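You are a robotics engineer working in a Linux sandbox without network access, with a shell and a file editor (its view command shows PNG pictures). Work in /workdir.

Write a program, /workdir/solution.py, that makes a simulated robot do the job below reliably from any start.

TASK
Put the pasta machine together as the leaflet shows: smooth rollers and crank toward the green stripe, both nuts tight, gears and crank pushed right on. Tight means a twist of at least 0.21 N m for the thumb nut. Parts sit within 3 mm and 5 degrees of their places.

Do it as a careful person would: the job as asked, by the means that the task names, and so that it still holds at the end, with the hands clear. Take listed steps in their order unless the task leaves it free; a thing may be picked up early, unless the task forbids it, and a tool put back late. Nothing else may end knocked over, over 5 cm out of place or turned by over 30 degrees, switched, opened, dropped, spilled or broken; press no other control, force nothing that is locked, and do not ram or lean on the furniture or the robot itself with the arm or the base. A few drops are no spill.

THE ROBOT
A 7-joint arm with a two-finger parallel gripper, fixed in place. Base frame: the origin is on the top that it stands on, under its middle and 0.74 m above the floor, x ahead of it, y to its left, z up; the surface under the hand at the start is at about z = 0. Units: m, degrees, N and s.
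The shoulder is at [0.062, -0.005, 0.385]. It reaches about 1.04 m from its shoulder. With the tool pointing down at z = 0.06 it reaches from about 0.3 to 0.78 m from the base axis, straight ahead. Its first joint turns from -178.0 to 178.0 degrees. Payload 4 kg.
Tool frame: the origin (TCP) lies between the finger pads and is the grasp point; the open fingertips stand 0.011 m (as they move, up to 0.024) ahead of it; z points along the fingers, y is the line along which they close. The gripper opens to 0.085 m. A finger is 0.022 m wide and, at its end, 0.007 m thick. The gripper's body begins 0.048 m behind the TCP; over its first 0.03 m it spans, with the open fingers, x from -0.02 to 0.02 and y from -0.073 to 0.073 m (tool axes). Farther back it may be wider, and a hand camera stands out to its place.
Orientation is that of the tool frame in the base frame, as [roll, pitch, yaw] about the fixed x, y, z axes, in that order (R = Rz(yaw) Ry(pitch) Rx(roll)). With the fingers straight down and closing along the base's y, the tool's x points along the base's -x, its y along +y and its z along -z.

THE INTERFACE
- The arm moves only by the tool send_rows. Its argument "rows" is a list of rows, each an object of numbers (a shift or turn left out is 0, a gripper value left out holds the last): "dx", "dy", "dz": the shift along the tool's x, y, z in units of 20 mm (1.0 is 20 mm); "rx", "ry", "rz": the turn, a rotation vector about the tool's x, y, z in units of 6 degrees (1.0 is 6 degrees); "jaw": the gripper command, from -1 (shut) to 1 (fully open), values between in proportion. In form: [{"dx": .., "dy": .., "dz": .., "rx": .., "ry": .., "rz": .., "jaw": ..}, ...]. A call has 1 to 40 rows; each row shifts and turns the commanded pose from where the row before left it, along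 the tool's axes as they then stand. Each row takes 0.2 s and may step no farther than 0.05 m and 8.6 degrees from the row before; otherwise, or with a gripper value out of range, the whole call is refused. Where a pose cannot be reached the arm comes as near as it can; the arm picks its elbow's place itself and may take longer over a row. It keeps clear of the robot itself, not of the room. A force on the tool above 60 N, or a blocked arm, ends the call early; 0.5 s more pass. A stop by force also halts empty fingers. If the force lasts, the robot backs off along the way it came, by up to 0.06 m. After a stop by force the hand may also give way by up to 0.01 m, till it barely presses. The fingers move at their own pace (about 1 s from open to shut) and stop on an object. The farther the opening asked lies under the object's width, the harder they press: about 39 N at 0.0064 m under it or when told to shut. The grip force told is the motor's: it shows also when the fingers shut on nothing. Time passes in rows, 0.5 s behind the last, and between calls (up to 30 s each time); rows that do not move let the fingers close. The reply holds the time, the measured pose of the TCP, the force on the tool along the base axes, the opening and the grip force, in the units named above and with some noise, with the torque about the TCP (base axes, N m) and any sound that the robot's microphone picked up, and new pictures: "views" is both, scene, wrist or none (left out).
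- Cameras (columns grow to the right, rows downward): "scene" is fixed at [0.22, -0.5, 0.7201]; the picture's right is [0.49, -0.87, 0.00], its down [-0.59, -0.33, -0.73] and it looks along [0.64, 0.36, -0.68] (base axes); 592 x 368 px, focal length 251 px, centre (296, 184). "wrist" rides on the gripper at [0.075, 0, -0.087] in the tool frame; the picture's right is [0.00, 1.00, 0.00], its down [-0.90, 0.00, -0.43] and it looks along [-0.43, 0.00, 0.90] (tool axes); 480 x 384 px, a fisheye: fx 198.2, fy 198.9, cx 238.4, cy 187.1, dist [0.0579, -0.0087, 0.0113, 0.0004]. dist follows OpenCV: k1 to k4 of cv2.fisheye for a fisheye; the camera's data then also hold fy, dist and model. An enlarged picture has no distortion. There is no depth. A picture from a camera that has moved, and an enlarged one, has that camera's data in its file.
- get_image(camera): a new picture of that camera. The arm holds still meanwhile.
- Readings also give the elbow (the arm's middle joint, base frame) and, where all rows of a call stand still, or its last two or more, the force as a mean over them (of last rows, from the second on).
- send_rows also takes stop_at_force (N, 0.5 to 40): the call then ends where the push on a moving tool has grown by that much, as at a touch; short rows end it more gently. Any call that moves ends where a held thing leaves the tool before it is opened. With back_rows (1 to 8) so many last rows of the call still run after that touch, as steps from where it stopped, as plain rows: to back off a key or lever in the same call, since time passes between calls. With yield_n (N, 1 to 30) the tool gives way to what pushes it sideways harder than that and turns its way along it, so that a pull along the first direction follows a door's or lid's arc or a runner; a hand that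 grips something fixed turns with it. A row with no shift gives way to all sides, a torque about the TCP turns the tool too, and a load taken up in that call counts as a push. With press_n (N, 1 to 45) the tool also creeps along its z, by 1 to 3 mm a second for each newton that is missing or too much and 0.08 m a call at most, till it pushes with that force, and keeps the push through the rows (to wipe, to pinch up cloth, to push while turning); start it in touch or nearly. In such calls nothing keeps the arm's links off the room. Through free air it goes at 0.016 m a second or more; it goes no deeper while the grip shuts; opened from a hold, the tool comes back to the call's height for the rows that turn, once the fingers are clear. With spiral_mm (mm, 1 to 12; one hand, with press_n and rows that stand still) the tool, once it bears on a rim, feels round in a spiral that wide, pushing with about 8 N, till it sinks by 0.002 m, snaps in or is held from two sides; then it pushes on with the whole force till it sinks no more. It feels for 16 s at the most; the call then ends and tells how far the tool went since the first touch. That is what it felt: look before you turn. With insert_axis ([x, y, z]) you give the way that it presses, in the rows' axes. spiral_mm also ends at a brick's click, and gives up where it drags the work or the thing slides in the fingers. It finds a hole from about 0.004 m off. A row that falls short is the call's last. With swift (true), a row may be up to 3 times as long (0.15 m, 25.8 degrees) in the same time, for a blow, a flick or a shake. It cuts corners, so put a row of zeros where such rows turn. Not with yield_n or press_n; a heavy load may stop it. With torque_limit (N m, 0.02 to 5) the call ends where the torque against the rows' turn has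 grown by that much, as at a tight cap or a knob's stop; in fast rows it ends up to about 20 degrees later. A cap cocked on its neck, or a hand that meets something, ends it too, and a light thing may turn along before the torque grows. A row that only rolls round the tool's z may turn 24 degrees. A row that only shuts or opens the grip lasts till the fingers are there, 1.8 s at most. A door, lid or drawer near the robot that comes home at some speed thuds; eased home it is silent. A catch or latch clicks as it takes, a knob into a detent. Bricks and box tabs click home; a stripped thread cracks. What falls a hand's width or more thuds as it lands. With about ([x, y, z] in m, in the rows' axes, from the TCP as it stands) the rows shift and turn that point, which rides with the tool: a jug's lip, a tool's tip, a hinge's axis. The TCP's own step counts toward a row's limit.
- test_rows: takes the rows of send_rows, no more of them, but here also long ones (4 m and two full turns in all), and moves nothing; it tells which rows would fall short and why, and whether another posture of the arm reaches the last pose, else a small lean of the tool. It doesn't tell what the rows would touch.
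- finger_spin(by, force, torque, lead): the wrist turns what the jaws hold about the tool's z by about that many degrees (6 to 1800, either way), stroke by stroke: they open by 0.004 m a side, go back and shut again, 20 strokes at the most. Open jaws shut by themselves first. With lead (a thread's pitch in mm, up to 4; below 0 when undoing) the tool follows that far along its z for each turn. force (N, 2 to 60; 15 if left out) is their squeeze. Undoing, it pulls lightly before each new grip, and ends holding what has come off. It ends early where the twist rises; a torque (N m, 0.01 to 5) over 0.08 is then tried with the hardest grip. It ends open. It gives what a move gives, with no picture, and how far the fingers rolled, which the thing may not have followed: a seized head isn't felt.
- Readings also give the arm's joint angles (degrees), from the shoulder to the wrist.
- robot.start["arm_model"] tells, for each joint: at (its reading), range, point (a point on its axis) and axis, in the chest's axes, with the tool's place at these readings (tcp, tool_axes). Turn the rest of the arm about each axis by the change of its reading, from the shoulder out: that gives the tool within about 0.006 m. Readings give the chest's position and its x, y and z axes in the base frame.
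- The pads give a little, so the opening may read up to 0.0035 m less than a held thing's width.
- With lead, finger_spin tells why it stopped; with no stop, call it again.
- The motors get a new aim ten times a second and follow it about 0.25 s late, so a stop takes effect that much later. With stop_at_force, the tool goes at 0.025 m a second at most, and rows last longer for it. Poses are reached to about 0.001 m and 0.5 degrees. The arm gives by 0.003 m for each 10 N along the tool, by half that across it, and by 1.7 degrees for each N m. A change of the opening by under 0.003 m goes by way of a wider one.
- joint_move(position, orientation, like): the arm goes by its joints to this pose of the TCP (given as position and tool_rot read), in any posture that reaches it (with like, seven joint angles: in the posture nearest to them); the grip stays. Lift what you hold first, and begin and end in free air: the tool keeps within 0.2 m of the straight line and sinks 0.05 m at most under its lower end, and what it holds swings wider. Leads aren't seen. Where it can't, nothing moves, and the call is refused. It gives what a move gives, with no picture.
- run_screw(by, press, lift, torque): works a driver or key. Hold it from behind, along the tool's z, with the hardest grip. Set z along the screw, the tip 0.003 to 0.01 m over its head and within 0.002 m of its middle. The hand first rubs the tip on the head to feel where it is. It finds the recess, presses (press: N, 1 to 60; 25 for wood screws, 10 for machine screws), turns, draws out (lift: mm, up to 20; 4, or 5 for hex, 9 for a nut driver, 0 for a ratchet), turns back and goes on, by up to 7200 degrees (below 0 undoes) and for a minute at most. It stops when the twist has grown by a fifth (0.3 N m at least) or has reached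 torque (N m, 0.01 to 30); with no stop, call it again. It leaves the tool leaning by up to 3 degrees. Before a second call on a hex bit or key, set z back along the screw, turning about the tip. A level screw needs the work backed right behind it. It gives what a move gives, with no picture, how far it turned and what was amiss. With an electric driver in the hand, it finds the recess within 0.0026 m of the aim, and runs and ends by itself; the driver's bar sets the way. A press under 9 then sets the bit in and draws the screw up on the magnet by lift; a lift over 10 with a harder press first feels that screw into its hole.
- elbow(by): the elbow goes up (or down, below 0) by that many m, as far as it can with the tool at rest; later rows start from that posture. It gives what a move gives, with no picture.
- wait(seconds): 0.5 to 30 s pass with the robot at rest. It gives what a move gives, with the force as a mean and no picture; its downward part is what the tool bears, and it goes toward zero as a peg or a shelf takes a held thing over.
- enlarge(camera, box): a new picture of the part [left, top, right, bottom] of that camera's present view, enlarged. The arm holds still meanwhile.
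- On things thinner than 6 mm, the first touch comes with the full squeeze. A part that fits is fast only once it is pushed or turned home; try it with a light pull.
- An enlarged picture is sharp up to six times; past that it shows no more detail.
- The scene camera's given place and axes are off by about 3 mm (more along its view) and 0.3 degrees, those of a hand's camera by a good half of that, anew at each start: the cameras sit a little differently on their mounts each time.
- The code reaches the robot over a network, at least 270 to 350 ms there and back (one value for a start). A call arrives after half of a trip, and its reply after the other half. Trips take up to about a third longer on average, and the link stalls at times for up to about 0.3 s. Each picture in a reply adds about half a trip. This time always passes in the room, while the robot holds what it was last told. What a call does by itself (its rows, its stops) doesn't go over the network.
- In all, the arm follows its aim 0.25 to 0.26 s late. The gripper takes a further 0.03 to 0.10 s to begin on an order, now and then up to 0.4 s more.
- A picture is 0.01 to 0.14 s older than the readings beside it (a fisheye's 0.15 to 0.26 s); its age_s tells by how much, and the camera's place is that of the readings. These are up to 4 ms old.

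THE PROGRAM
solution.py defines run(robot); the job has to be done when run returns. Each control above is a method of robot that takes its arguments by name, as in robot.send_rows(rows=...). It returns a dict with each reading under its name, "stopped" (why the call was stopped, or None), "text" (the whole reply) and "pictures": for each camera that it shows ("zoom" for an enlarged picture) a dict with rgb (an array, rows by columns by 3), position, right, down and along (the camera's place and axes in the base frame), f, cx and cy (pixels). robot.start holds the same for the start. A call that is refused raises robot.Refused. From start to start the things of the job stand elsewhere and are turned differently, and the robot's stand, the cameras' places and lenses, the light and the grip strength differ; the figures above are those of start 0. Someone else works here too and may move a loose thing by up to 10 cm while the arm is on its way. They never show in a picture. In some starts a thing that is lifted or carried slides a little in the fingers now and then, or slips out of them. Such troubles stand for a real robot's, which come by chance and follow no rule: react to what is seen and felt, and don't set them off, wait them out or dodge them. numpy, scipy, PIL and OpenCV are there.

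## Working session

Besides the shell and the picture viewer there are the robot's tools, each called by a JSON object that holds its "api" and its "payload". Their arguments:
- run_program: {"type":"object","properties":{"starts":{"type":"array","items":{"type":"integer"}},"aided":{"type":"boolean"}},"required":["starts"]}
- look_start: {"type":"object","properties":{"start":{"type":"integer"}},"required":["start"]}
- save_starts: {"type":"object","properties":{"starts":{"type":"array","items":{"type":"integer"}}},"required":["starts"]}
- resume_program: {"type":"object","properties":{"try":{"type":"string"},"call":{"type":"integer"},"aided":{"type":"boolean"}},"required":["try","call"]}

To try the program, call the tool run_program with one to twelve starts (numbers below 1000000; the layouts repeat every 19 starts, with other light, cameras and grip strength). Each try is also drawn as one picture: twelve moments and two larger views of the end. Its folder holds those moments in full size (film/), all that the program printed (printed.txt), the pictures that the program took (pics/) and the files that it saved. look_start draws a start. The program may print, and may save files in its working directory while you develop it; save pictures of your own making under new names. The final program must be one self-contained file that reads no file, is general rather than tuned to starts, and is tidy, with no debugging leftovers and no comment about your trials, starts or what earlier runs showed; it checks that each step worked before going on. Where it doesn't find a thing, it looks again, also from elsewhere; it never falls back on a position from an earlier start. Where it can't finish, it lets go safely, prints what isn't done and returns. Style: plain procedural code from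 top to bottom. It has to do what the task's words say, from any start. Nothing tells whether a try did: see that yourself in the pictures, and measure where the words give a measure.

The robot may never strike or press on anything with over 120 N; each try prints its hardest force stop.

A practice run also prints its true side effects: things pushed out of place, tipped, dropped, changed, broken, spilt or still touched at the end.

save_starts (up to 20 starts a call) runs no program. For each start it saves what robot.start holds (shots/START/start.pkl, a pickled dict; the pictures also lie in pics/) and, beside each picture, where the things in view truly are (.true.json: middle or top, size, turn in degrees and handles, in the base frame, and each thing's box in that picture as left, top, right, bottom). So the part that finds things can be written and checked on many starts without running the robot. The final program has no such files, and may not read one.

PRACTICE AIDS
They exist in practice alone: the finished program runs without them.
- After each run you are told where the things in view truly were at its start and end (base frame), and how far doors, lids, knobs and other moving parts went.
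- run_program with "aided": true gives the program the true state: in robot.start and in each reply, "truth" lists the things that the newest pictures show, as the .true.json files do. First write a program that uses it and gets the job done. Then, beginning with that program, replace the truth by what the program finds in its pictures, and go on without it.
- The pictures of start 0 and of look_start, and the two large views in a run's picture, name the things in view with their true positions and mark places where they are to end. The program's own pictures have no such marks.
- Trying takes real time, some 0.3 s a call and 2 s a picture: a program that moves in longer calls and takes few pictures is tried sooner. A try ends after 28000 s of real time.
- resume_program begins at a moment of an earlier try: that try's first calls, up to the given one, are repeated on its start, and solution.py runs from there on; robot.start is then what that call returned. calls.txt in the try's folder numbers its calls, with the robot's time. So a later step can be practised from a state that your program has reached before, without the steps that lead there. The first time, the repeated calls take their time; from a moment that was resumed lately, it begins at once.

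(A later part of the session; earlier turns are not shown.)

{"api": "run_program", "payload": {"starts": [19,20,21,26,29,33], "aided": true}}

```text
start 19: the program ran to its end; ended at 829 s after 327 calls; force stops 0; side effects: none; picture: runs/019_start19/film.png
truly, at the start (base frame, m): side frame middle [0.541, -0.247, 0.062], turned 133.0 degrees; bearing bar middle [0.672, -0.331, 0.011], turned -124.0 degrees; side frame middle [0.328, 0.035, 0.062], turned 137.0 degrees; bearing bar middle [0.274, 0.179, 0.011], turned -110.0 degrees; pasta chute middle [0.722, -0.501, 0.031], turned -138.0 degrees; smooth roller middle [0.817, -0.187, 0.012], turned 40.0 degrees; roller gear middle [0.723, -0.055, 0.007], turned 157.0 degrees; smooth roller middle [0.751, -0.196, 0.012], turned 45.0 degrees; roller gear middle [0.622, -0.158, 0.007], turned 155.0 degrees; grooved roller middle [0.443, 0.241, 0.012], turned 43.0 degrees; roller gear middle [0.622, 0.033, 0.007], turned 154.0 degrees; grooved roller middle [0.377, 0.222, 0.012], turned 43.0 degrees; roller gear middle [0.571, 0.075, 0.007], turned -110.0 degrees; tie bar middle [0.829, -0.128, 0.005], turned 133.0 degrees; roller crank middle [0.234, 0.058, 0.01], turned 143.0 degrees; thumb nut middle [0.64, -0.058, 0.007], turned -130.0 degrees
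truly, at the end (base frame, m): side frame middle [0.528, -0.152, 0.072], turned -45.0 degrees; bearing bar middle [0.612, -0.266, 0.011], turned -75.0 degrees; side frame middle [0.414, -0.038, 0.072], turned 135.0 degrees; bearing bar middle [0.457, -0.251, 0.011], turned -135.0 degrees; pasta chute middle [0.471, -0.094, 0.041], turned 135.0 degrees; smooth roller middle [0.487, -0.079, 0.115], turned 45.0 degrees; roller gear middle [0.723, -0.055, 0.007], turned 157.0 degrees; smooth roller middle [0.505, -0.063, 0.115], turned 45.0 degrees; roller gear middle [0.622, -0.158, 0.007], turned 155.0 degrees; grooved roller middle [0.443, 0.241, 0.012], turned 43.0 degrees; roller gear middle [0.622, 0.033, 0.007], turned 154.0 degrees; grooved roller middle [0.455, -0.111, 0.115], turned 45.0 degrees; roller gear middle [0.627, -0.364, 0.007], turned -110.0 degrees; tie bar middle [0.829, -0.128, 0.005], turned 133.0 degrees; roller crank middle [0.234, 0.058, 0.01], turned 143.0 degrees; thumb nut middle [0.64, -0.058, 0.007], turned -130.0 degrees
TROUBLE roller4 Trouble('it could not be taken')

start 20: the program ran to its end; ended at 661 s after 318 calls; force stops 0; side effects: none; picture: runs/019_start20/film.png
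truly, at the start (base frame, m): side frame middle [0.362, -0.025, 0.062], turned 40.0 degrees; bearing bar middle [0.223, -0.021, 0.011], turned 34.0 degrees; side frame middle [0.542, 0.233, 0.062], turned 39.0 degrees; bearing bar middle [0.557, 0.366, 0.011], turned 98.0 degrees; pasta chute middle [0.172, -0.173, 0.031], turned -97.0 degrees; smooth roller middle [0.398, -0.271, 0.012], turned -49.0 degrees; roller gear middle [0.562, -0.117, 0.007], turned -143.0 degrees; smooth roller middle [0.402, -0.166, 0.012], turned -40.0 degrees; roller gear middle [0.606, -0.063, 0.007], turned 18.0 degrees; grooved roller middle [0.813, 0.134, 0.012], turned -39.0 degrees; roller gear middle [0.667, 0.123, 0.007], turned 18.0 degrees; grooved roller middle [0.732, 0.257, 0.012], turned -49.0 degrees; roller gear middle [0.629, 0.006, 0.007], turned -108.0 degrees; tie bar middle [0.565, 0.038, 0.005], turned 50.0 degrees; roller crank middle [0.696, 0.33, 0.01], turned 45.0 degrees; thumb nut middle [0.329, -0.145, 0.007], turned 50.0 degrees
truly, at the end (base frame, m): side frame middle [0.413, 0.039, 0.072], turned -135.0 degrees; bearing bar middle [0.223, -0.021, 0.011], turned 34.0 degrees; side frame middle [0.526, 0.153, 0.072], turned -135.0 degrees; bearing bar middle [0.557, 0.366, 0.011], turned 98.0 degrees; pasta chute middle [0.172, -0.173, 0.031], turned -97.0 degrees; smooth roller middle [0.398, -0.271, 0.012], turned -49.0 degrees; roller gear middle [0.562, -0.117, 0.007], turned -143.0 degrees; smooth roller middle [0.402, -0.166, 0.012], turned -40.0 degrees; roller gear middle [0.606, -0.063, 0.007], turned 18.0 degrees; grooved roller middle [0.813, 0.134, 0.012], turned -39.0 degrees; roller gear middle [0.667, 0.123, 0.007], turned 18.0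 degrees; grooved roller middle [0.732, 0.257, 0.012], turned -49.0 degrees; roller gear middle [0.629, 0.006, 0.007], turned -108.0 degrees; tie bar middle [0.565, 0.038, 0.005], turned 50.0 degrees; roller crank middle [0.696, 0.33, 0.01], turned 45.0 degrees; thumb nut middle [0.329, -0.145, 0.007], turned 50.0 degrees
dropped frame
TROUBLE frame2 Trouble('it could not be taken')

start 21: the program ran to its end; ended at 399 s after 130 calls; force stops 0; side effects: pm chute is still touched; picture: runs/019_start21/film.png
truly, at the start (base frame, m): side frame middle [0.354, 0.046, 0.062], turned 38.0 degrees; bearing bar middle [0.311, 0.005, 0.011], turned 38.0 degrees; side frame middle [0.612, 0.26, 0.062], turned 34.0 degrees; bearing bar middle [0.641, 0.349, 0.011], turned 67.0 degrees; pasta chute middle [0.286, -0.161, 0.031], turned -153.0 degrees; smooth roller middle [0.494, -0.214, 0.012], turned -40.0 degrees; roller gear middle [0.518, -0.073, 0.007], turned 50.0 degrees; smooth roller middle [0.409, -0.208, 0.012], turned -43.0 degrees; roller gear middle [0.638, -0.107, 0.007], turned 55.0 degrees; grooved roller middle [0.885, 0.175, 0.012], turned -43.0 degrees; roller gear middle [0.656, -0.047, 0.007], turned 53.0 degrees; grooved roller middle [0.83, 0.25, 0.012], turned -64.0 degrees; roller gear middle [0.742, 0.099, 0.007], turned -104.0 degrees; tie bar middle [0.645, -0.001, 0.005], turned 45.0 degrees; roller crank middle [0.769, 0.357, 0.01], turned 41.0 degrees; thumb nut middle [0.458, -0.045, 0.007], turned 60.0 degrees
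truly, at the end (base frame, m): side frame middle [0.482, 0.039, 0.072], turned -135.0 degrees; bearing bar middle [0.311, 0.005, 0.011], turned 38.0 degrees; side frame middle [0.597, 0.153, 0.072], turned -135.0 degrees; bearing bar middle [0.641, 0.349, 0.011], turned 67.0 degrees; pasta chute middle [0.54, 0.097, 0.199], turned 46.0 degrees; smooth roller middle [0.494, -0.214, 0.012], turned -40.0 degrees; roller gear middle [0.518, -0.073, 0.007], turned 50.0 degrees; smooth roller middle [0.409, -0.208, 0.012], turned -43.0 degrees; roller gear middle [0.638, -0.107, 0.007], turned 55.0 degrees; grooved roller middle [0.885, 0.175, 0.012], turned -43.0 degrees; roller gear middle [0.656, -0.047, 0.007], turned 53.0 degrees; grooved roller middle [0.83, 0.25, 0.012], turned -64.0 degrees; roller gear middle [0.742, 0.099, 0.007], turned -104.0 degrees; tie bar middle [0.645, -0.001, 0.005], turned 45.0 degrees; roller crank middle [0.769, 0.357, 0.01], turned 41.0 degrees; thumb nut middle [0.458, -0.045, 0.007], turned 60.0 degrees
TROUBLE chute Trouble('it did not go in')

start 26: the program ran to its end; ended at 1701 s after 615 calls; force stops 0; side effects: none; picture: runs/019_start26/film.png
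truly, at the start (base frame, m): side frame middle [0.604, -0.267, 0.062], turned 130.0 degrees; bearing bar middle [0.674, -0.265, 0.011], turned 133.0 degrees; side frame middle [0.415, 0.003, 0.062], turned 132.0 degrees; bearing bar middle [0.297, -0.092, 0.011], turned 111.0 degrees; pasta chute middle [0.721, -0.407, 0.031], turned 77.0 degrees; smooth roller middle [0.859, -0.158, 0.012], turned 46.0 degrees; roller gear middle [0.73, -0.049, 0.007], turned 62.0 degrees; smooth roller middle [0.815, -0.218, 0.012], turned 54.0 degrees; roller gear middle [0.629, -0.007, 0.007], turned 135.0 degrees; grooved roller middle [0.473, 0.261, 0.012], turned 40.0 degrees; roller gear middle [0.491, 0.071, 0.007], turned 131.0 degrees; grooved roller middle [0.444, 0.196, 0.012], turned 40.0 degrees; roller gear middle [0.647, 0.061, 0.007], turned 158.0 degrees; tie bar middle [0.425, -0.191, 0.005], turned 126.0 degrees; roller crank middle [0.276, 0.088, 0.01], turned 169.0 degrees; thumb nut middle [0.68, -0.173, 0.007], turned 139.0 degrees
truly, at the end (base frame, m): side frame middle [0.598, -0.152, 0.072], turned -45.0 degrees; bearing bar middle [0.598, -0.152, 0.132], turned -44.0 degrees; side frame middle [0.485, -0.039, 0.072], turned 135.0 degrees; bearing bar middle [0.484, -0.038, 0.132], turned 135.0 degrees; pasta chute middle [0.54, -0.095, 0.041], turned -45.0 degrees; smooth roller middle [0.556, -0.079, 0.115], turned 45.0 degrees; roller gear middle [0.642, -0.13, 0.114], turned -135.0 degrees; smooth roller middle [0.574, -0.061, 0.115], turned 45.0 degrees; roller gear middle [0.624, -0.147, 0.114], turned -135.0 degrees; grooved roller middle [0.508, -0.129, 0.115], turned 45.0 degrees; roller gear middle [0.576, -0.197, 0.114], turned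 45.0 degrees; grooved roller middle [0.525, -0.11, 0.115], turned 45.0 degrees; roller gear middle [0.594, -0.179, 0.114], turned 45.0 degrees; tie bar middle [0.542, -0.095, 0.148], turned -45.0 degrees; roller crank middle [0.486, 0.027, 0.078], turned -46.0 degrees; thumb nut middle [0.597, -0.152, 0.16], turned 117.0 degrees
dropped chute
done

start 29: the program ran to its end; ended at 755 s after 354 calls; force stops 0; side effects: none; picture: runs/019_start29/film.png
truly, at the start (base frame, m): side frame middle [0.356, 0.107, 0.062], turned 51.0 degrees; bearing bar middle [0.351, -0.009, 0.011], turned -126.0 degrees; side frame middle [0.608, 0.319, 0.062], turned 32.0 degrees; bearing bar middle [0.632, 0.391, 0.011], turned 40.0 degrees; pasta chute middle [0.199, 0.095, 0.031], turned -100.0 degrees; smooth roller middle [0.494, -0.185, 0.012], turned -48.0 degrees; roller gear middle [0.598, 0.0, 0.007], turned -95.0 degrees; smooth roller middle [0.45, -0.134, 0.012], turned -52.0 degrees; roller gear middle [0.653, 0.012, 0.007], turned -38.0 degrees; grooved roller middle [0.811, 0.343, 0.012], turned -36.0 degrees; roller gear middle [0.691, 0.055, 0.007], turned 70.0 degrees; grooved roller middle [0.833, 0.213, 0.012], turned -51.0 degrees; roller gear middle [0.743, 0.076, 0.007], turned 135.0 degrees; tie bar middle [0.601, 0.07, 0.005], turned 46.0 degrees; roller crank middle [0.709, 0.487, 0.01], turned 44.0 degrees; thumb nut middle [0.466, -0.016, 0.007], turned 13.0 degrees
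truly, at the end (base frame, m): side frame middle [0.485, 0.11, 0.072], turned 45.0 degrees; bearing bar middle [0.351, -0.009, 0.011], turned -126.0 degrees; side frame middle [0.597, 0.223, 0.072], turned -135.0 degrees; bearing bar middle [0.632, 0.391, 0.011], turned 40.0 degrees; pasta chute middle [0.199, 0.095, 0.031], turned -100.0 degrees; smooth roller middle [0.494, -0.185, 0.012], turned -48.0 degrees; roller gear middle [0.598, 0.0, 0.007], turned -95.0 degrees; smooth roller middle [0.45, -0.134, 0.012], turned -52.0 degrees; roller gear middle [0.653, 0.012, 0.007], turned -38.0 degrees; grooved roller middle [0.811, 0.343, 0.012], turned -36.0 degrees; roller gear middle [0.691, 0.055, 0.007], turned 70.0 degrees; grooved roller middle [0.833, 0.213, 0.012], turned -51.0 degrees; roller gear middle [0.743, 0.076, 0.007], turned 135.0 degrees; tie bar middle [0.601, 0.07, 0.005], turned 46.0 degrees; roller crank middle [0.709, 0.487, 0.01], turned 44.0 degrees; thumb nut middle [0.466, -0.016, 0.007], turned 13.0 degrees
dropped frame
TROUBLE frame2 Trouble('it could not be taken')

start 33: the program ran to its end; ended at 1580 s after 585 calls; force stops 0; side effects: none; picture: runs/019_start33/film.png
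truly, at the start (base frame, m): side frame middle [0.627, -0.229, 0.062], turned 142.0 degrees; bearing bar middle [0.666, -0.28, 0.011], turned 133.0 degrees; side frame middle [0.403, -0.01, 0.062], turned 127.0 degrees; bearing bar middle [0.375, 0.066, 0.011], turned 126.0 degrees; pasta chute middle [0.8, -0.368, 0.031], turned -81.0 degrees; smooth roller middle [0.901, -0.197, 0.012], turned 45.0 degrees; roller gear middle [0.739, -0.093, 0.007], turned 129.0 degrees; smooth roller middle [0.832, -0.211, 0.012], turned 45.0 degrees; roller gear middle [0.706, -0.037, 0.007], turned -107.0 degrees; grooved roller middle [0.469, 0.274, 0.012], turned 52.0 degrees; roller gear middle [0.679, 0.021, 0.007], turned 172.0 degrees; grooved roller middle [0.42, 0.212, 0.012], turned 46.0 degrees; roller gear middle [0.614, 0.079, 0.007], turned -124.0 degrees; tie bar middle [0.629, -0.026, 0.005], turned 136.0 degrees; roller crank middle [0.269, 0.133, 0.01], turned 171.0 degrees; thumb nut middle [0.726, -0.175, 0.007], turned 138.0 degrees
truly, at the end (base frame, m): side frame middle [0.597, -0.151, 0.072], turned 135.0 degrees; bearing bar middle [0.598, -0.153, 0.132], turned 135.0 degrees; side frame middle [0.484, -0.038, 0.072], turned 135.0 degrees; bearing bar middle [0.484, -0.039, 0.132], turned 135.0 degrees; pasta chute middle [0.54, -0.095, 0.041], turned 135.0 degrees; smooth roller middle [0.556, -0.079, 0.115], turned 45.0 degrees; roller gear middle [0.643, -0.131, 0.114], turned -135.0 degrees; smooth roller middle [0.575, -0.062, 0.115], turned 45.0 degrees; roller gear middle [0.625, -0.147, 0.114], turned -135.0 degrees; grooved roller middle [0.507, -0.128, 0.115], turned 45.0 degrees; roller gear middle [0.593, -0.178, 0.114], turned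 -135.0 degrees; grooved roller middle [0.525, -0.11, 0.115], turned -135.0 degrees; roller gear middle [0.575, -0.197, 0.114], turned -135.0 degrees; tie bar middle [0.54, -0.096, 0.148], turned 135.0 degrees; roller crank middle [0.486, 0.028, 0.078], turned -45.0 degrees; thumb nut middle [0.598, -0.152, 0.16], turned 121.0 degrees
dropped nut
done
```

```bash
cd /workdir; ls runs | tail -6
```

```text
019_start19
019_start20
019_start21
019_start26
019_start29
019_start33
```

```bash
cd /workdir; for s in 20 29; do echo "=== $s"; grep -n -B14 -A12 DROPPED runs/019_start$s/log.txt | grep -v "still\|  part" | cut -c1-330; done
```

```text
=== 20
83-    #72 t162 (167.2 -25.1 293.2 | 0.0 -0.0 -74.8) F [-0.8  0.4  1.1] M [0.01 0.01 0.02] g23.9/0 q 14 42 -12 66 8 73 125
84-    #73 t164 (146.4 44.8 184.4 | 0.0 -0.1 -95.5) F [-1.1 -0.2  0.3] M [ 0.02  0.01 -0.02] g23.9/0 q 23 44 -5 85 4 51 100
85-  close frame (0.0 -0.4 0.0 | 0.0 0.0 -0.0) 0.83
86-    #75 t168 (149.1 47.5 124.2 | 0.0 -0.1 -95.5) F [0.3 0.6 0. ] M [ 0.02  0.04 -0.02] g23.9/0 q 23 49 -5 87 5 44 99
87-    #76 t170 (149.1 47.5 124.4 | 0.0 -0.1 -95.5) F [-0.4  0.1  0.3] M [-0.03 -0.03  0.02] g16.0/41 q 23 49 -5 87 5 44 99
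88-    #77 t171 (148.8 48.9 148.9 | 0.0 0.0 -95.5) F [-0.1  0.2 -3.9] M [-0.01  0.01 -0.02] g16.0/41 q 23 47 -5 86 5 47 99
89-    #78 t180 (101.0 6.2 324.5 | -0.3 -0.2 131.5) F [-0.8  0.2 -3.7] M [-0.02  0.01 -0.04] g16.0/41 q 35 32 25 81 -14 70 -12
90-    #79 t184 (79.5 -1.3 303.4 | -0.2 -0.1 89.9) F [ 0.  -0.4 -3.9] M [-0.03 -0.01  0.02] g16.0/41 q 40 32 36 88 -20 67 -46
91-  held frame (-0.9 0.0 0.2 | 0.0 -0.1 -0.0) 0.79
92-    #81 t186 (81.3 -0.6 301.7 | -0.2 -0.1 90.0) F [ 1.1 -0.3 -3.5] M [-0.01  0.01  0.01] g16.0/41 q 40 32 36 87 -20 67 -46
93-    #82 t187 (80.3 -0.4 302.7 | 0.3 -0.1 89.9) F [-0.5  0.4 -3.7] M [ 0.01 -0.03  0.  ] g16.0/41 q 40 33 36 87 -20 67 -46
94-    #83 t188 (80.3 -0.9 296.8 | 0.3 -0.2 89.9) F [ 0.6 -0.1 -3.1] M [-0.01 -0.03 -0.03] g16.0/41 q 40 33 36 87 -20 66 -46
95-    #84 t190 (80.3 -0.7 290.5 | 0.4 -0.1 89.9) F [-0.1  0.6 -3. ] M [-0.04  0.06 -0.03] g16.0/41 q 40 34 36 88 -20 66 -45
96-    #85 t193 (80.5 -0.7 231.4 | 0.3 -0.2 90.0) F [0.3 0.1 0.6] M [ 0.01 -0.02 -0.02] g0.0/33 q 38 38 33 93 -23 57 -43 heard: thud stopped in row 14: the held thing left the tool
97:DROPPED frame
98-    #88 t196 (79.7 -0.5 290.8 | 0.2 -0.1 89.9) F [ 0.3  0.3 -0.7] M [-0.04 -0.    0.01] g0.0/32 q 40 33 35 88 -20 65 -46
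99-    #89 t198 (79.8 -1.7 290.3 | 0.3 -0.2 89.9) F [-0.1 -0.7 -0.2] M [ 0.    0.   -0.02] g85.1/0 q 39 33 35 88 -20 65 -46
100-    #90 t199 (79.9 -1.8 290.3 | 0.3 -0.2 89.9) F [-0.6 -0.3 -0.3] M [ 0.05 -0.04  0.01] g85.1/0 q 35 32 28 88 -16 64 -49 short: row 1
101-    #91 t204 (-323.8 -110.3 355.6 | -0.1 0.2 30.2) F [-0.2  0.4  0.1] M [0.03 0.01 0.  ] g85.1/0 q 6 8 52 110 -7 64 -56
102-    #93 t205 (-323.8 -110.2 355.5 | 0.0 0.2 30.2) F [0.6 0.3 0.2] M [-0.01  0.01  0.01] g85.1/0 q 6 8 52 110 -7 64 -56 short: row 1
103-    #94 t208 (-92.9 -89.5 349.7 | -0.2 0.0 60.0) F [ 0.9 -0.9  0.2] M [0.01 0.01 0.03] g85.1/0 q 24 19 39 99 -13 67 -57
104-    #95 t210 (-93.1 -89.8 349.9 | -0.2 0.0 60.0) F [ 0.  -0.8 -0.3] M [-0.01  0.02  0.02] g85.1/0 q 8 17 18 98 -6 66 -64 short: row 1
105-    #96 t212 (-93.6 -83.5 354.4 | -0.2 0.0 60.0) F [ 0.5  0.1 -0.2] M [0.01 0.   0.  ] g85.1/0 q 9 16 18 98 -5 66 -65
106-    #98 t215 (148.2 -74.0 352.2 | 0.1 -0.2 75.2) F [ 0.5 -0.6 -0.4] M [-0.03 -0.01  0.  ] g85.1/0 q 20 41 12 57 -8 83 -70
107-    #100 t220 (315.1 -86.5 337.4 | -3.8 11.2 134.8) F [0.4 0.2 0.1] M [ 0.   -0.01 -0.03] g85.1/0 q 21 60 2 21 -1 87 -20
108-    #102 t224 (345.1 165.6 340.0 | -4.6 11.0 149.6) F [ 0.1  0.1 -0.5] M [0.01 0.01 0.04] g85.1/0 q 40 51 0 40 1 77 -26
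109-    #104 t228 (63.7 165.2 352.0 | 0.1 0.2 150.1) F [-0.4  0.6 -0.8] M [ 0.01 -0.01  0.01] g85.1/0 q 36 19 -2 94 1 67 -23
=== 29
112-    #99 t240 (80.6 1.6 152.2 | 0.7 -0.1 89.5) F [-1.2  0.1 -1.6] M [-0.11  0.03 -0.01] g16.0/33 q 33 53 21 75 -19 57 -54 the tool went since the first touch: [-0.0011, 0.001, -0.0008] stopped in row 10: it sank and bears again, or is held from two sides
113-    #100 t241 (80.8 1.7 152.2 | 0.7 -0.1 89.5) F [-0.2 -0.5 -2. ] M [ 0.08 -0.01  0.01] g16.0/33 q 33 53 21 75 -19 57 -55 stopped in row 3: FORCE
114-  in 17.3 True
115-    #101 t258 (80.9 2.3 151.7 | 0.5 1.9 90.1) F [-5.  -0.8  5.9] M [ 0.06 -0.06  0.1 ] g16.0/33 q 35 52 21 76 -18 55 -56 the tool went since the first touch: [-0.0006, 0.0005, -0.0005]
116-    #102 t260 (80.9 2.3 151.7 | 0.6 1.9 90.1) F [-0.9 -2.8 -0.4] M [0.08 0.04 0.08] g16.0/33 q 35 52 21 76 -18 55 -56 stopped in row 3: FORCE
117-  in 16.9 True
118-    #103 t267 (80.6 0.9 304.9 | 0.3 1.9 90.5) F [ 0.5  0.8 -2.8] M [0.04 0.01 0.  ] g16.0/33 q 35 42 23 65 -14 75 -58
119-    #104 t268 (80.1 -1.0 302.2 | -0.2 0.2 90.0) F [ 0.9 -1.8 -3.4] M [-0.23 -0.04 -0.01] g16.0/33 q 33 42 22 65 -15 75 -57
120-  held frame (-0.3 -0.0 -0.2 | -0.0 -0.3 -0.0) 0.44
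121-    #106 t270 (80.1 0.1 301.8 | -0.1 0.3 90.1) F [ 0.1 -1.8 -2.3] M [-0.26 -0.08  0.01] g16.0/33 q 33 42 22 65 -15 75 -57
122-    #107 t272 (80.4 0.7 302.9 | 0.1 -0.1 90.1) F [ 0.3 -2.  -3.7] M [-0.21 -0.07  0.01] g16.0/33 q 33 43 22 65 -15 76 -57
123-    #108 t272 (79.8 1.1 297.7 | 0.2 0.0 90.1) F [-0.5 -1.9 -3.4] M [-0.3   0.02 -0.01] g16.0/33 q 33 43 22 65 -15 75 -57
124-    #109 t274 (80.2 1.7 291.4 | 0.2 -0.2 90.1) F [ 0.3 -1.8 -3.8] M [-0.11 -0.03 -0.01] g16.0/33 q 33 43 22 66 -16 74 -57
125-    #110 t279 (79.2 1.8 212.9 | 0.2 -0.4 90.1) F [ 0.3 -0.4 -0.9] M [-0.02  0.01 -0.01] g0.4/27 q 33 48 21 72 -17 63 -55 stopped in row 18: the held thing left the tool
126:DROPPED frame
127-    #113 t281 (78.7 1.3 273.2 | 0.1 -0.3 90.0) F [-0.4 -0.1 -0.5] M [ 0.03 -0.    0.  ] g0.4/26 q 33 44 21 68 -16 71 -57
128-    #114 t283 (79.3 1.4 272.7 | 0.1 -0.4 90.1) F [-1.1  0.2  1.1] M [ 0.01 -0.    0.  ] g84.7/0 q 33 44 21 68 -16 71 -57
129-    #115 t288 (-335.8 -94.5 350.0 | 0.2 0.1 44.8) F [ 0.1 -0.2  0. ] M [-0.02 -0.01  0.02] g84.7/0 q 10 9 40 109 -6 64 -58
130-    #116 t289 (-335.6 -94.7 349.9 | 0.2 0.1 44.9) F [-0.6 -0.1 -1.1] M [ 0.01 -0.04 -0.01] g84.7/0 q 10 9 40 109 -6 64 -58 short: row 1
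131-    #117 t290 (-337.7 -97.8 355.8 | 0.2 0.1 44.9) F [-0.  -0.4  0.2] M [0.   0.   0.02] g84.7/0 q 10 9 40 108 -6 65 -58
132-    #119 t292 (-337.6 -97.7 355.7 | 0.2 0.1 44.9) F [0.  0.3 0.4] M [0.03 0.01 0.01] g84.7/0 q 10 9 40 108 -6 65 -58 short: row 1
133-    #120 t295 (-110.6 -80.8 358.3 | -0.3 -0.1 74.6) F [-0.3  0.6 -0.9] M [-0.02  0.04  0.03] g84.7/0 q 23 24 28 87 -12 71 -53
134-    #121 t296 (-110.7 -80.9 358.5 | -0.4 -0.1 74.6) F [0.2 1.1 0.6] M [-0.   -0.03  0.01] g84.7/0 q 23 24 28 87 -12 71 -53 short: row 1
135-    #122 t298 (-109.8 -76.4 351.3 | -0.0 0.2 74.5) F [-0.1  0.4  0.3] M [0.   0.01 0.  ] g84.7/0 q 24 24 28 88 -12 70 -54
136-    #124 t299 (-109.8 -76.4 351.3 | -0.0 0.2 74.5) F [-0.4  0.4  0. ] M [-0.02  0.01 -0.05] g84.7/0 q 24 24 28 88 -12 70 -54 short: row 1
137-    #125 t302 (129.7 -73.6 349.8 | 0.0 -0.2 90.1) F [-1.6 -0.4 -0.4] M [-0.02  0.01  0.03] g84.7/0 q 23 56 21 29 -18 97 -58
138-    #127 t306 (306.6 -65.0 326.9 | -14.7 19.3 117.2) F [ 1.6  0.1 -0.8] M [ 0.05 -0.02 -0.03] g84.7/0 q 28 64 18 18 -16 74 -37
```

```bash
cd /workdir; for s in 26 33; do echo "=== $s"; grep -n -B9 -A3 DROPPED runs/019_start$s/log.txt | grep -v "still\|  part" | cut -c1-330; done; echo == 21; sed -n '/MARK chute/,$p' runs/019_start21/log.txt | cut -c1-260 | head -50
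```

```text
=== 26
114-plan chute (-325.4 108.6 0.0 | 0.0 0.0 122.7) ('(18.8 0.0 73.9 | 0.0 20.0 180.0)', '(0.0 0.0 10.0 | 0.0 0.0 180.0)')
115-    #99 t212 (-272.1 160.9 292.9 | 0.3 -0.1 44.9) F [-1.  -0.4  0.7] M [-0.02 -0.01  0.  ] g19.8/0 q -36 63 -3 21 3 95 35
116-    #100 t217 (-325.0 105.6 130.7 | 0.1 19.9 -57.6) F [ 0.4 -0.   0.3] M [ 0.02 -0.01  0.03] g19.8/0 q -22 79 17 20 2 78 -78
117-  close chute (-0.4 -0.1 0.0 | 0.0 0.0 -0.1) 0.85
118-    #102 t221 (-336.4 125.3 75.2 | 0.1 19.9 -57.5) F [-0.2  0.1  0.7] M [ 0.02  0.02 -0.02] g19.8/0 q -24 84 17 16 2 75 -78
119-    #103 t222 (-336.3 125.2 75.4 | 0.1 19.9 -57.0) F [ 0.7 -0.  -0.1] M [-0.03 -0.03 -0.01] g11.7/36 q -24 84 17 17 2 74 -77
120-    #104 t224 (-335.5 123.8 100.7 | -0.0 19.9 -57.1) F [ 0.8  0.5 -1. ] M [0.04 0.04 0.01] g11.7/36 q -24 82 17 18 2 76 -77
121-    #105 t227 (-308.6 131.9 270.0 | -0.4 19.9 -57.1) F [ 0.6 -1.3  0.9] M [ 0.06 -0.01  0.  ] g0.0/29 q -22 65 18 25 3 84 -73 stopped in row 8: the held thing left the tool
122-    #106 t228 (-308.3 132.7 268.1 | -0.2 19.9 -57.1) F [-0.4  0.6 -0.1] M [0.03 0.03 0.01] g0.0/29 q -22 65 18 25 3 84 -73
123:DROPPED chute
124-    #109 t231 (-294.6 136.2 330.3 | -0.2 19.9 -57.0) F [-0.1  1.1 -0.2] M [ 0.03  0.06 -0.03] g0.0/29 q -23 62 18 22 3 91 -71
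125-    #110 t233 (-294.5 136.0 330.1 | -0.2 19.9 -57.1) F [-0.4 -0.4  0.5] M [0.   0.   0.01] g85.2/0 q -23 62 18 22 3 91 -71
126-    #111 t237 (-280.2 -163.2 333.8 | -20.6 12.6 -32.4) F [-0.8 -0.5 -0.7] M [ 0.06 -0.04 -0.01] g85.2/0 q -11 64 7 17 -5 75 -62
=== 33
388-plan nut (145.3 -143.6 0.0 | 0.0 0.0 0.0) ('(-0.0 0.0 27.0 | 0.0 -0.0 0.0)', '(80.0 0.0 153.0 | 0.0 0.0 0.0)')
389-    #326 t810 (194.9 -89.0 293.3 | -0.2 0.0 44.9) F [-0.   0.3  0.5] M [-0.02  0.02  0.01] g35.5/0 q 12 22 -3 101 1 57 -16
390-    #327 t813 (146.4 -147.1 86.5 | 0.2 0.3 0.1) F [0.1 0.6 0.1] M [ 0.01  0.04 -0.02] g35.5/0 q 18 50 8 97 -10 34 -50
391-  close nut (0.2 -0.3 0.0 | 0.0 0.0 0.0) 0.79
392-    #329 t816 (146.3 -143.9 25.5 | 0.1 -0.2 0.1) F [ 0.3 -0.3  0.2] M [ 0.01 -0.01 -0.01] g35.5/0 q 16 57 6 97 -12 27 -48
393-    #330 t818 (145.2 -143.7 25.5 | -0.0 -0.1 0.1) F [ 0.7 -0.6  0.3] M [-0.01 -0.    0.  ] g28.2/28 q 16 57 6 97 -12 27 -48
394-    #331 t819 (146.1 -143.3 51.8 | -0.0 -0.1 0.2) F [-0.3 -0.   0.2] M [-0.02  0.01  0.  ] g26.4/2 q 17 54 7 97 -11 30 -48
395-    #332 t821 (144.6 -144.8 57.3 | -0.4 0.1 0.1) F [-0.6 -2.7  2.4] M [ 0.18 -0.08 -0.02] g0.0/23 q 17 53 7 98 -11 30 -48 stopped in row 2: the held thing left the tool
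396-    #333 t822 (146.4 -141.6 53.7 | 0.1 -0.2 0.1) F [-0.4 -0.4 -0.1] M [-0.06 -0.03  0.02] g0.0/23 q 17 53 7 98 -11 30 -48
397:DROPPED nut
398-    #336 t824 (146.6 -143.3 112.5 | 0.0 -0.1 0.1) F [ 0.6  1.3 -1.2] M [-0.01 -0.04 -0.01] g0.0/23 q 18 46 8 97 -10 37 -49
399-    #337 t826 (146.6 -143.3 112.4 | 0.1 -0.1 0.1) F [-0.1  0.1  0. ] M [ 0.01 -0.01  0.  ] g85.3/0 q 18 46 8 97 -10 37 -49
400-    #338 t831 (-278.5 -163.5 336.1 | -20.5 12.4 -32.0) F [-0.6 -0.   0.2] M [-0.    0.03  0.04] g85.3/0 q -10 64 18 18 -15 76 -60
== 21
== MARK chute call 91 real 284
    #92 t206 (-303.0 12.5 293.4 | 0.0 -0.2 44.8) F [ 0.8 -0.6  0.6] M [-0.01  0.    0.01] g21.5/0 q 15 6 42 126 -5 51 -60
   still smooth 0.82
   still chute 0.65
plan chute (-361.4 -0.1 0.0 | 0.0 0.0 162.1) ('(-14.6 0.0 73.2 | 0.0 -10.0 0.0)', '(0.0 0.0 10.0 | 0.0 0.0 0.0)')
    #94 t208 (-302.9 12.4 293.3 | 0.0 -0.2 44.8) F [-0.4  0.   0. ] M [0.   0.   0.03] g19.6/0 q 15 6 42 126 -5 51 -60
    #95 t209 (-302.9 12.4 293.3 | 0.0 -0.2 44.8) F [0.1 1.  0.4] M [ 0.04 -0.04 -0.02] g19.6/0 q 15 6 42 126 -5 51 -60 short: row 1
    #96 t216 (-336.0 -9.3 131.3 | 0.2 -10.1 162.0) F [ 0.1  0.4 -0.5] M [ 0.04 -0.03  0.02] g19.6/0 q -15 33 10 130 6 23 45
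  close chute (0.5 0.9 0.0 | 0.0 0.0 0.3) 0.71
    #98 t220 (-348.7 -4.8 73.6 | -0.2 -10.0 162.4) F [ 0.1 -0.2  0.5] M [0.01 0.01 0.  ] g19.6/0 q -18 43 10 132 7 11 46
    #99 t222 (-348.6 -5.1 73.8 | -0.2 -10.0 162.3) F [0.1 0.1 0.5] M [-0.03  0.03  0.  ] g11.7/40 q -18 43 10 132 7 11 46
    #100 t223 (-348.4 -5.8 98.2 | -0.2 -9.9 162.3) F [-0.8 -0.3 -1.2] M [0.01 0.01 0.  ] g11.7/40 q -18 39 10 132 7 16 46
    #101 t231 (-13.7 -0.7 252.8 | 0.0 -10.0 0.1) F [-0.1 -0.1 -1.3] M [0.   0.04 0.  ] g11.7/40 q 25 29 27 103 -28 47 -118
  held chute (0.4 -0.0 0.3 | -0.0 0.1 -0.0) 0.43
    #103 t232 (-14.2 0.5 253.7 | 0.0 -10.0 0.2) F [-0.4 -0.4 -1.5] M [-0.02  0.01 -0.01] g11.7/40 q 25 29 28 103 -28 47 -118
    #104 t240 (-14.9 1.0 96.4 | -0.1 -10.3 0.2) F [0.3 0.8 0.2] M [-0.04 -0.08  0.02] g11.7/40 q 15 45 13 110 -43 23 -102 stopped in row 33: FORCE
  in 12.9 True
    #105 t254 (-14.2 0.1 91.9 | 0.2 -10.5 0.9) F [-1.7  0.3  0.2] M [ 0.01 -0.04 -0.14] g11.7/40 q 14 46 13 110 -44 23 -100 the tool went since the first touch: [0.0013, 0.0, -0.0042] stopped in row 10: it sank and bears again, or is held from two sides
    #106 t255 (-14.1 0.1 91.9 | 0.3 -10.5 0.9) F [-1.1  1.4  0. ] M [-0.06 -0.03 -0.1 ] g11.7/39 q 14 46 13 110 -44 23 -100 stopped in row 4: FORCE
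  in 8.4 True
    #107 t273 (-16.1 2.5 91.7 | -0.9 -10.8 0.0) F [-4.2 -7.3  7.5] M [-0.11 -0.08 -0.25] g11.7/40 q 15 45 13 111 -46 21 -99 the tool went since the first touch: [-0.0028, 0.0004, -0.0002]
    #108 t275 (-15.7 1.9 91.5 | -0.7 -10.8 -0.1) F [-1.3  0.1  1.5] M [ 0.08 -0.08 -0.02] g11.7/40 q 15 45 13 111 -46 21 -99 stopped in row 4: FORCE
  in 8.1 True
    #109 t282 (-16.2 0.4 252.7 | -0.8 -10.8 0.0) F [ 0.2  0.4 -1.2] M [0.01 0.03 0.  ] g11.7/39 q 27 28 30 105 -30 46 -116
    #110 t284 (-16.3 0.0 252.6 | -0.8 -10.8 -0.1) F [ 0.4 -0.2 -0.7] M [ 0.02  0.02 -0.01] g11.7/40 q 17 27 16 104 -20 43 -124 short: row 1
    #111 t285 (-13.8 0.4 253.7 | 0.1 -10.0 -0.2) F [ 0.8 -0.1 -1.4] M [-0.01  0.01 -0.02] g11.7/40 q 18 28 16 103 -20 45 -125
  held chute (0.8 0.0 0.5 | -0.0 0.2 -0.0) 0.35
    #113 t293 (-15.5 0.5 92.9 | 0.1 -10.0 -0.3) F [ 1.2  0.2 -0.2] M [-0.04 -0.04  0.02] g11.7/40 q 10 45 6 109 -31 20 -112
    #114 t295 (-15.4 0.9 91.4 | -0.2 -10.5 -0.1) F [-0.2  0.5  0.8] M [ 0.06 -0.09  0.02] g11.7/40 q 9 45 5 110 -32 19 -112 stopped in row 4: FORCE
  in 7.9 True
    #115 t312 (-15.9 1.2 90.9 | -0.6 -10.3 -2.0) F [-3.8 -3.3  7.8] M [0.03 0.08 0.41] g11.7/40 q 11 45 7 110 -34 19 -112 the tool went since the first touch: [-0.0014, 0.0006, -0.0005]
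    #116 t314 (-15.6 1.1 91.0 | -0.5 -10.3 -1.6) F [ 0.5 -0.4  1.1] M [-0.11 -0.02  0.  ] g11.7/40 q 11 45 7 110 -34 19 -112 stopped in row 4: FORCE
  in 7.5 True
    #117 t332 (-13.8 0.9 90.2 | -0.3 -10.1 -2.1) F [-1.6  5.1  5. ] M [-0.06  0.07  0.38] g11.7/40 q 12 46 8 110 -35 20 -111 the tool went since the first touch: [0.0013, 0.0013, -0.0006]
    #118 t333 (-13.8 0.9 90.2 | -0.4 -10.3 -1.6) F [-0.1  1.  -0.4] M [-0.06 -0.08 -0.01] g11.7/40 q 12 46 8 110 -36 20 -110 stopped in row 4: FORCE
  in 6.7 True
    #119 t341 (-12.9 1.7 254.9 | -0.4 -10.3 -1.6) F [ 0.1 -0.7 -1.2] M [0.01 0.01 0.01] g11.7/40 q 22 28 22 104 -24 45 -124
    #120 t342 (-14.5 -0.5 253.5 | -0.0 -9.9 -0.3) F [ 0.4 -0.5 -1.5] M [-0.01  0.04 -0.02] g11.7/40 q 21 28 22 103 -24 46 -122
  held chute (0.4 -0.0 0.3 | 0.0 0.2 0.0) 0.30
    #122 t350 (-13.7 -0.3 93.7 | 0.0 -10.3 -0.3) F [0.4 0.8 1.7] M [ 0.05 -0.19  0.02] g11.7/40 q 12 45 9 109 -37 22 -107
    #123 t352 (-13.0 0.5 93.0 | -0.0 -10.1 -0.4) F [ 0.4 -0.1  1.6] M [-0.09 -0.01  0.05] g11.7/39 q 12 45 9 109 -37 22 -108 stopped in row 3: FORCE
  in 9.4 True
    #124 t369 (-17.8 1.2 92.5 | -0.6 -10.2 0.9) F [-0.3 -2.   7.4] M [ 0.06 -0.06 -0.24] g11.7/40 q 12 45 9 110 -38 21 -105 the tool went since the first touch: [-0.0039, -0.003, -0.0005]
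    #125 t371 (-17.5 0.9 92.5 | -0.5 -10.2 0.9) F [-0.2  0.9 -0.4] M [0.01 0.01 0.01] g11.7/39 q 12 45 9 110 -38 21 -105 stopped in row 3: FORCE
  in 9.0 True
    #126 t388 (-15.4 0.7 92.1 | -0.9 -10.4 1.2) F [-3.6 -2.8  6.7] M [-0.   -0.01 -0.4 ] g11.7/40 q 13 45 10 110 -39 20 -104 the tool went since the first touch: [0.0016, 0.0016, -0.0005]
    #127 t390 (-14.6 1.2 92.4 | -1.0 -10.3 0.9) F [-1.3 -2.1  0.9] M [-0.01 -0.07 -0.07] g11.7/39 q 13 45 10 110 -39 20 -104 stopped in row 4: FORCE
  in 8.9 True
    #128 t398 (-13.2 1.9 252.9 | -0.4 -10.4 1.2) F [-0.  -1.4 -1.8] M [ 0.    0.06 -0.02] g11.7/40 q 24 28 25 104 -26 46 -118
TROUBLE Traceback (most recent call last):
```

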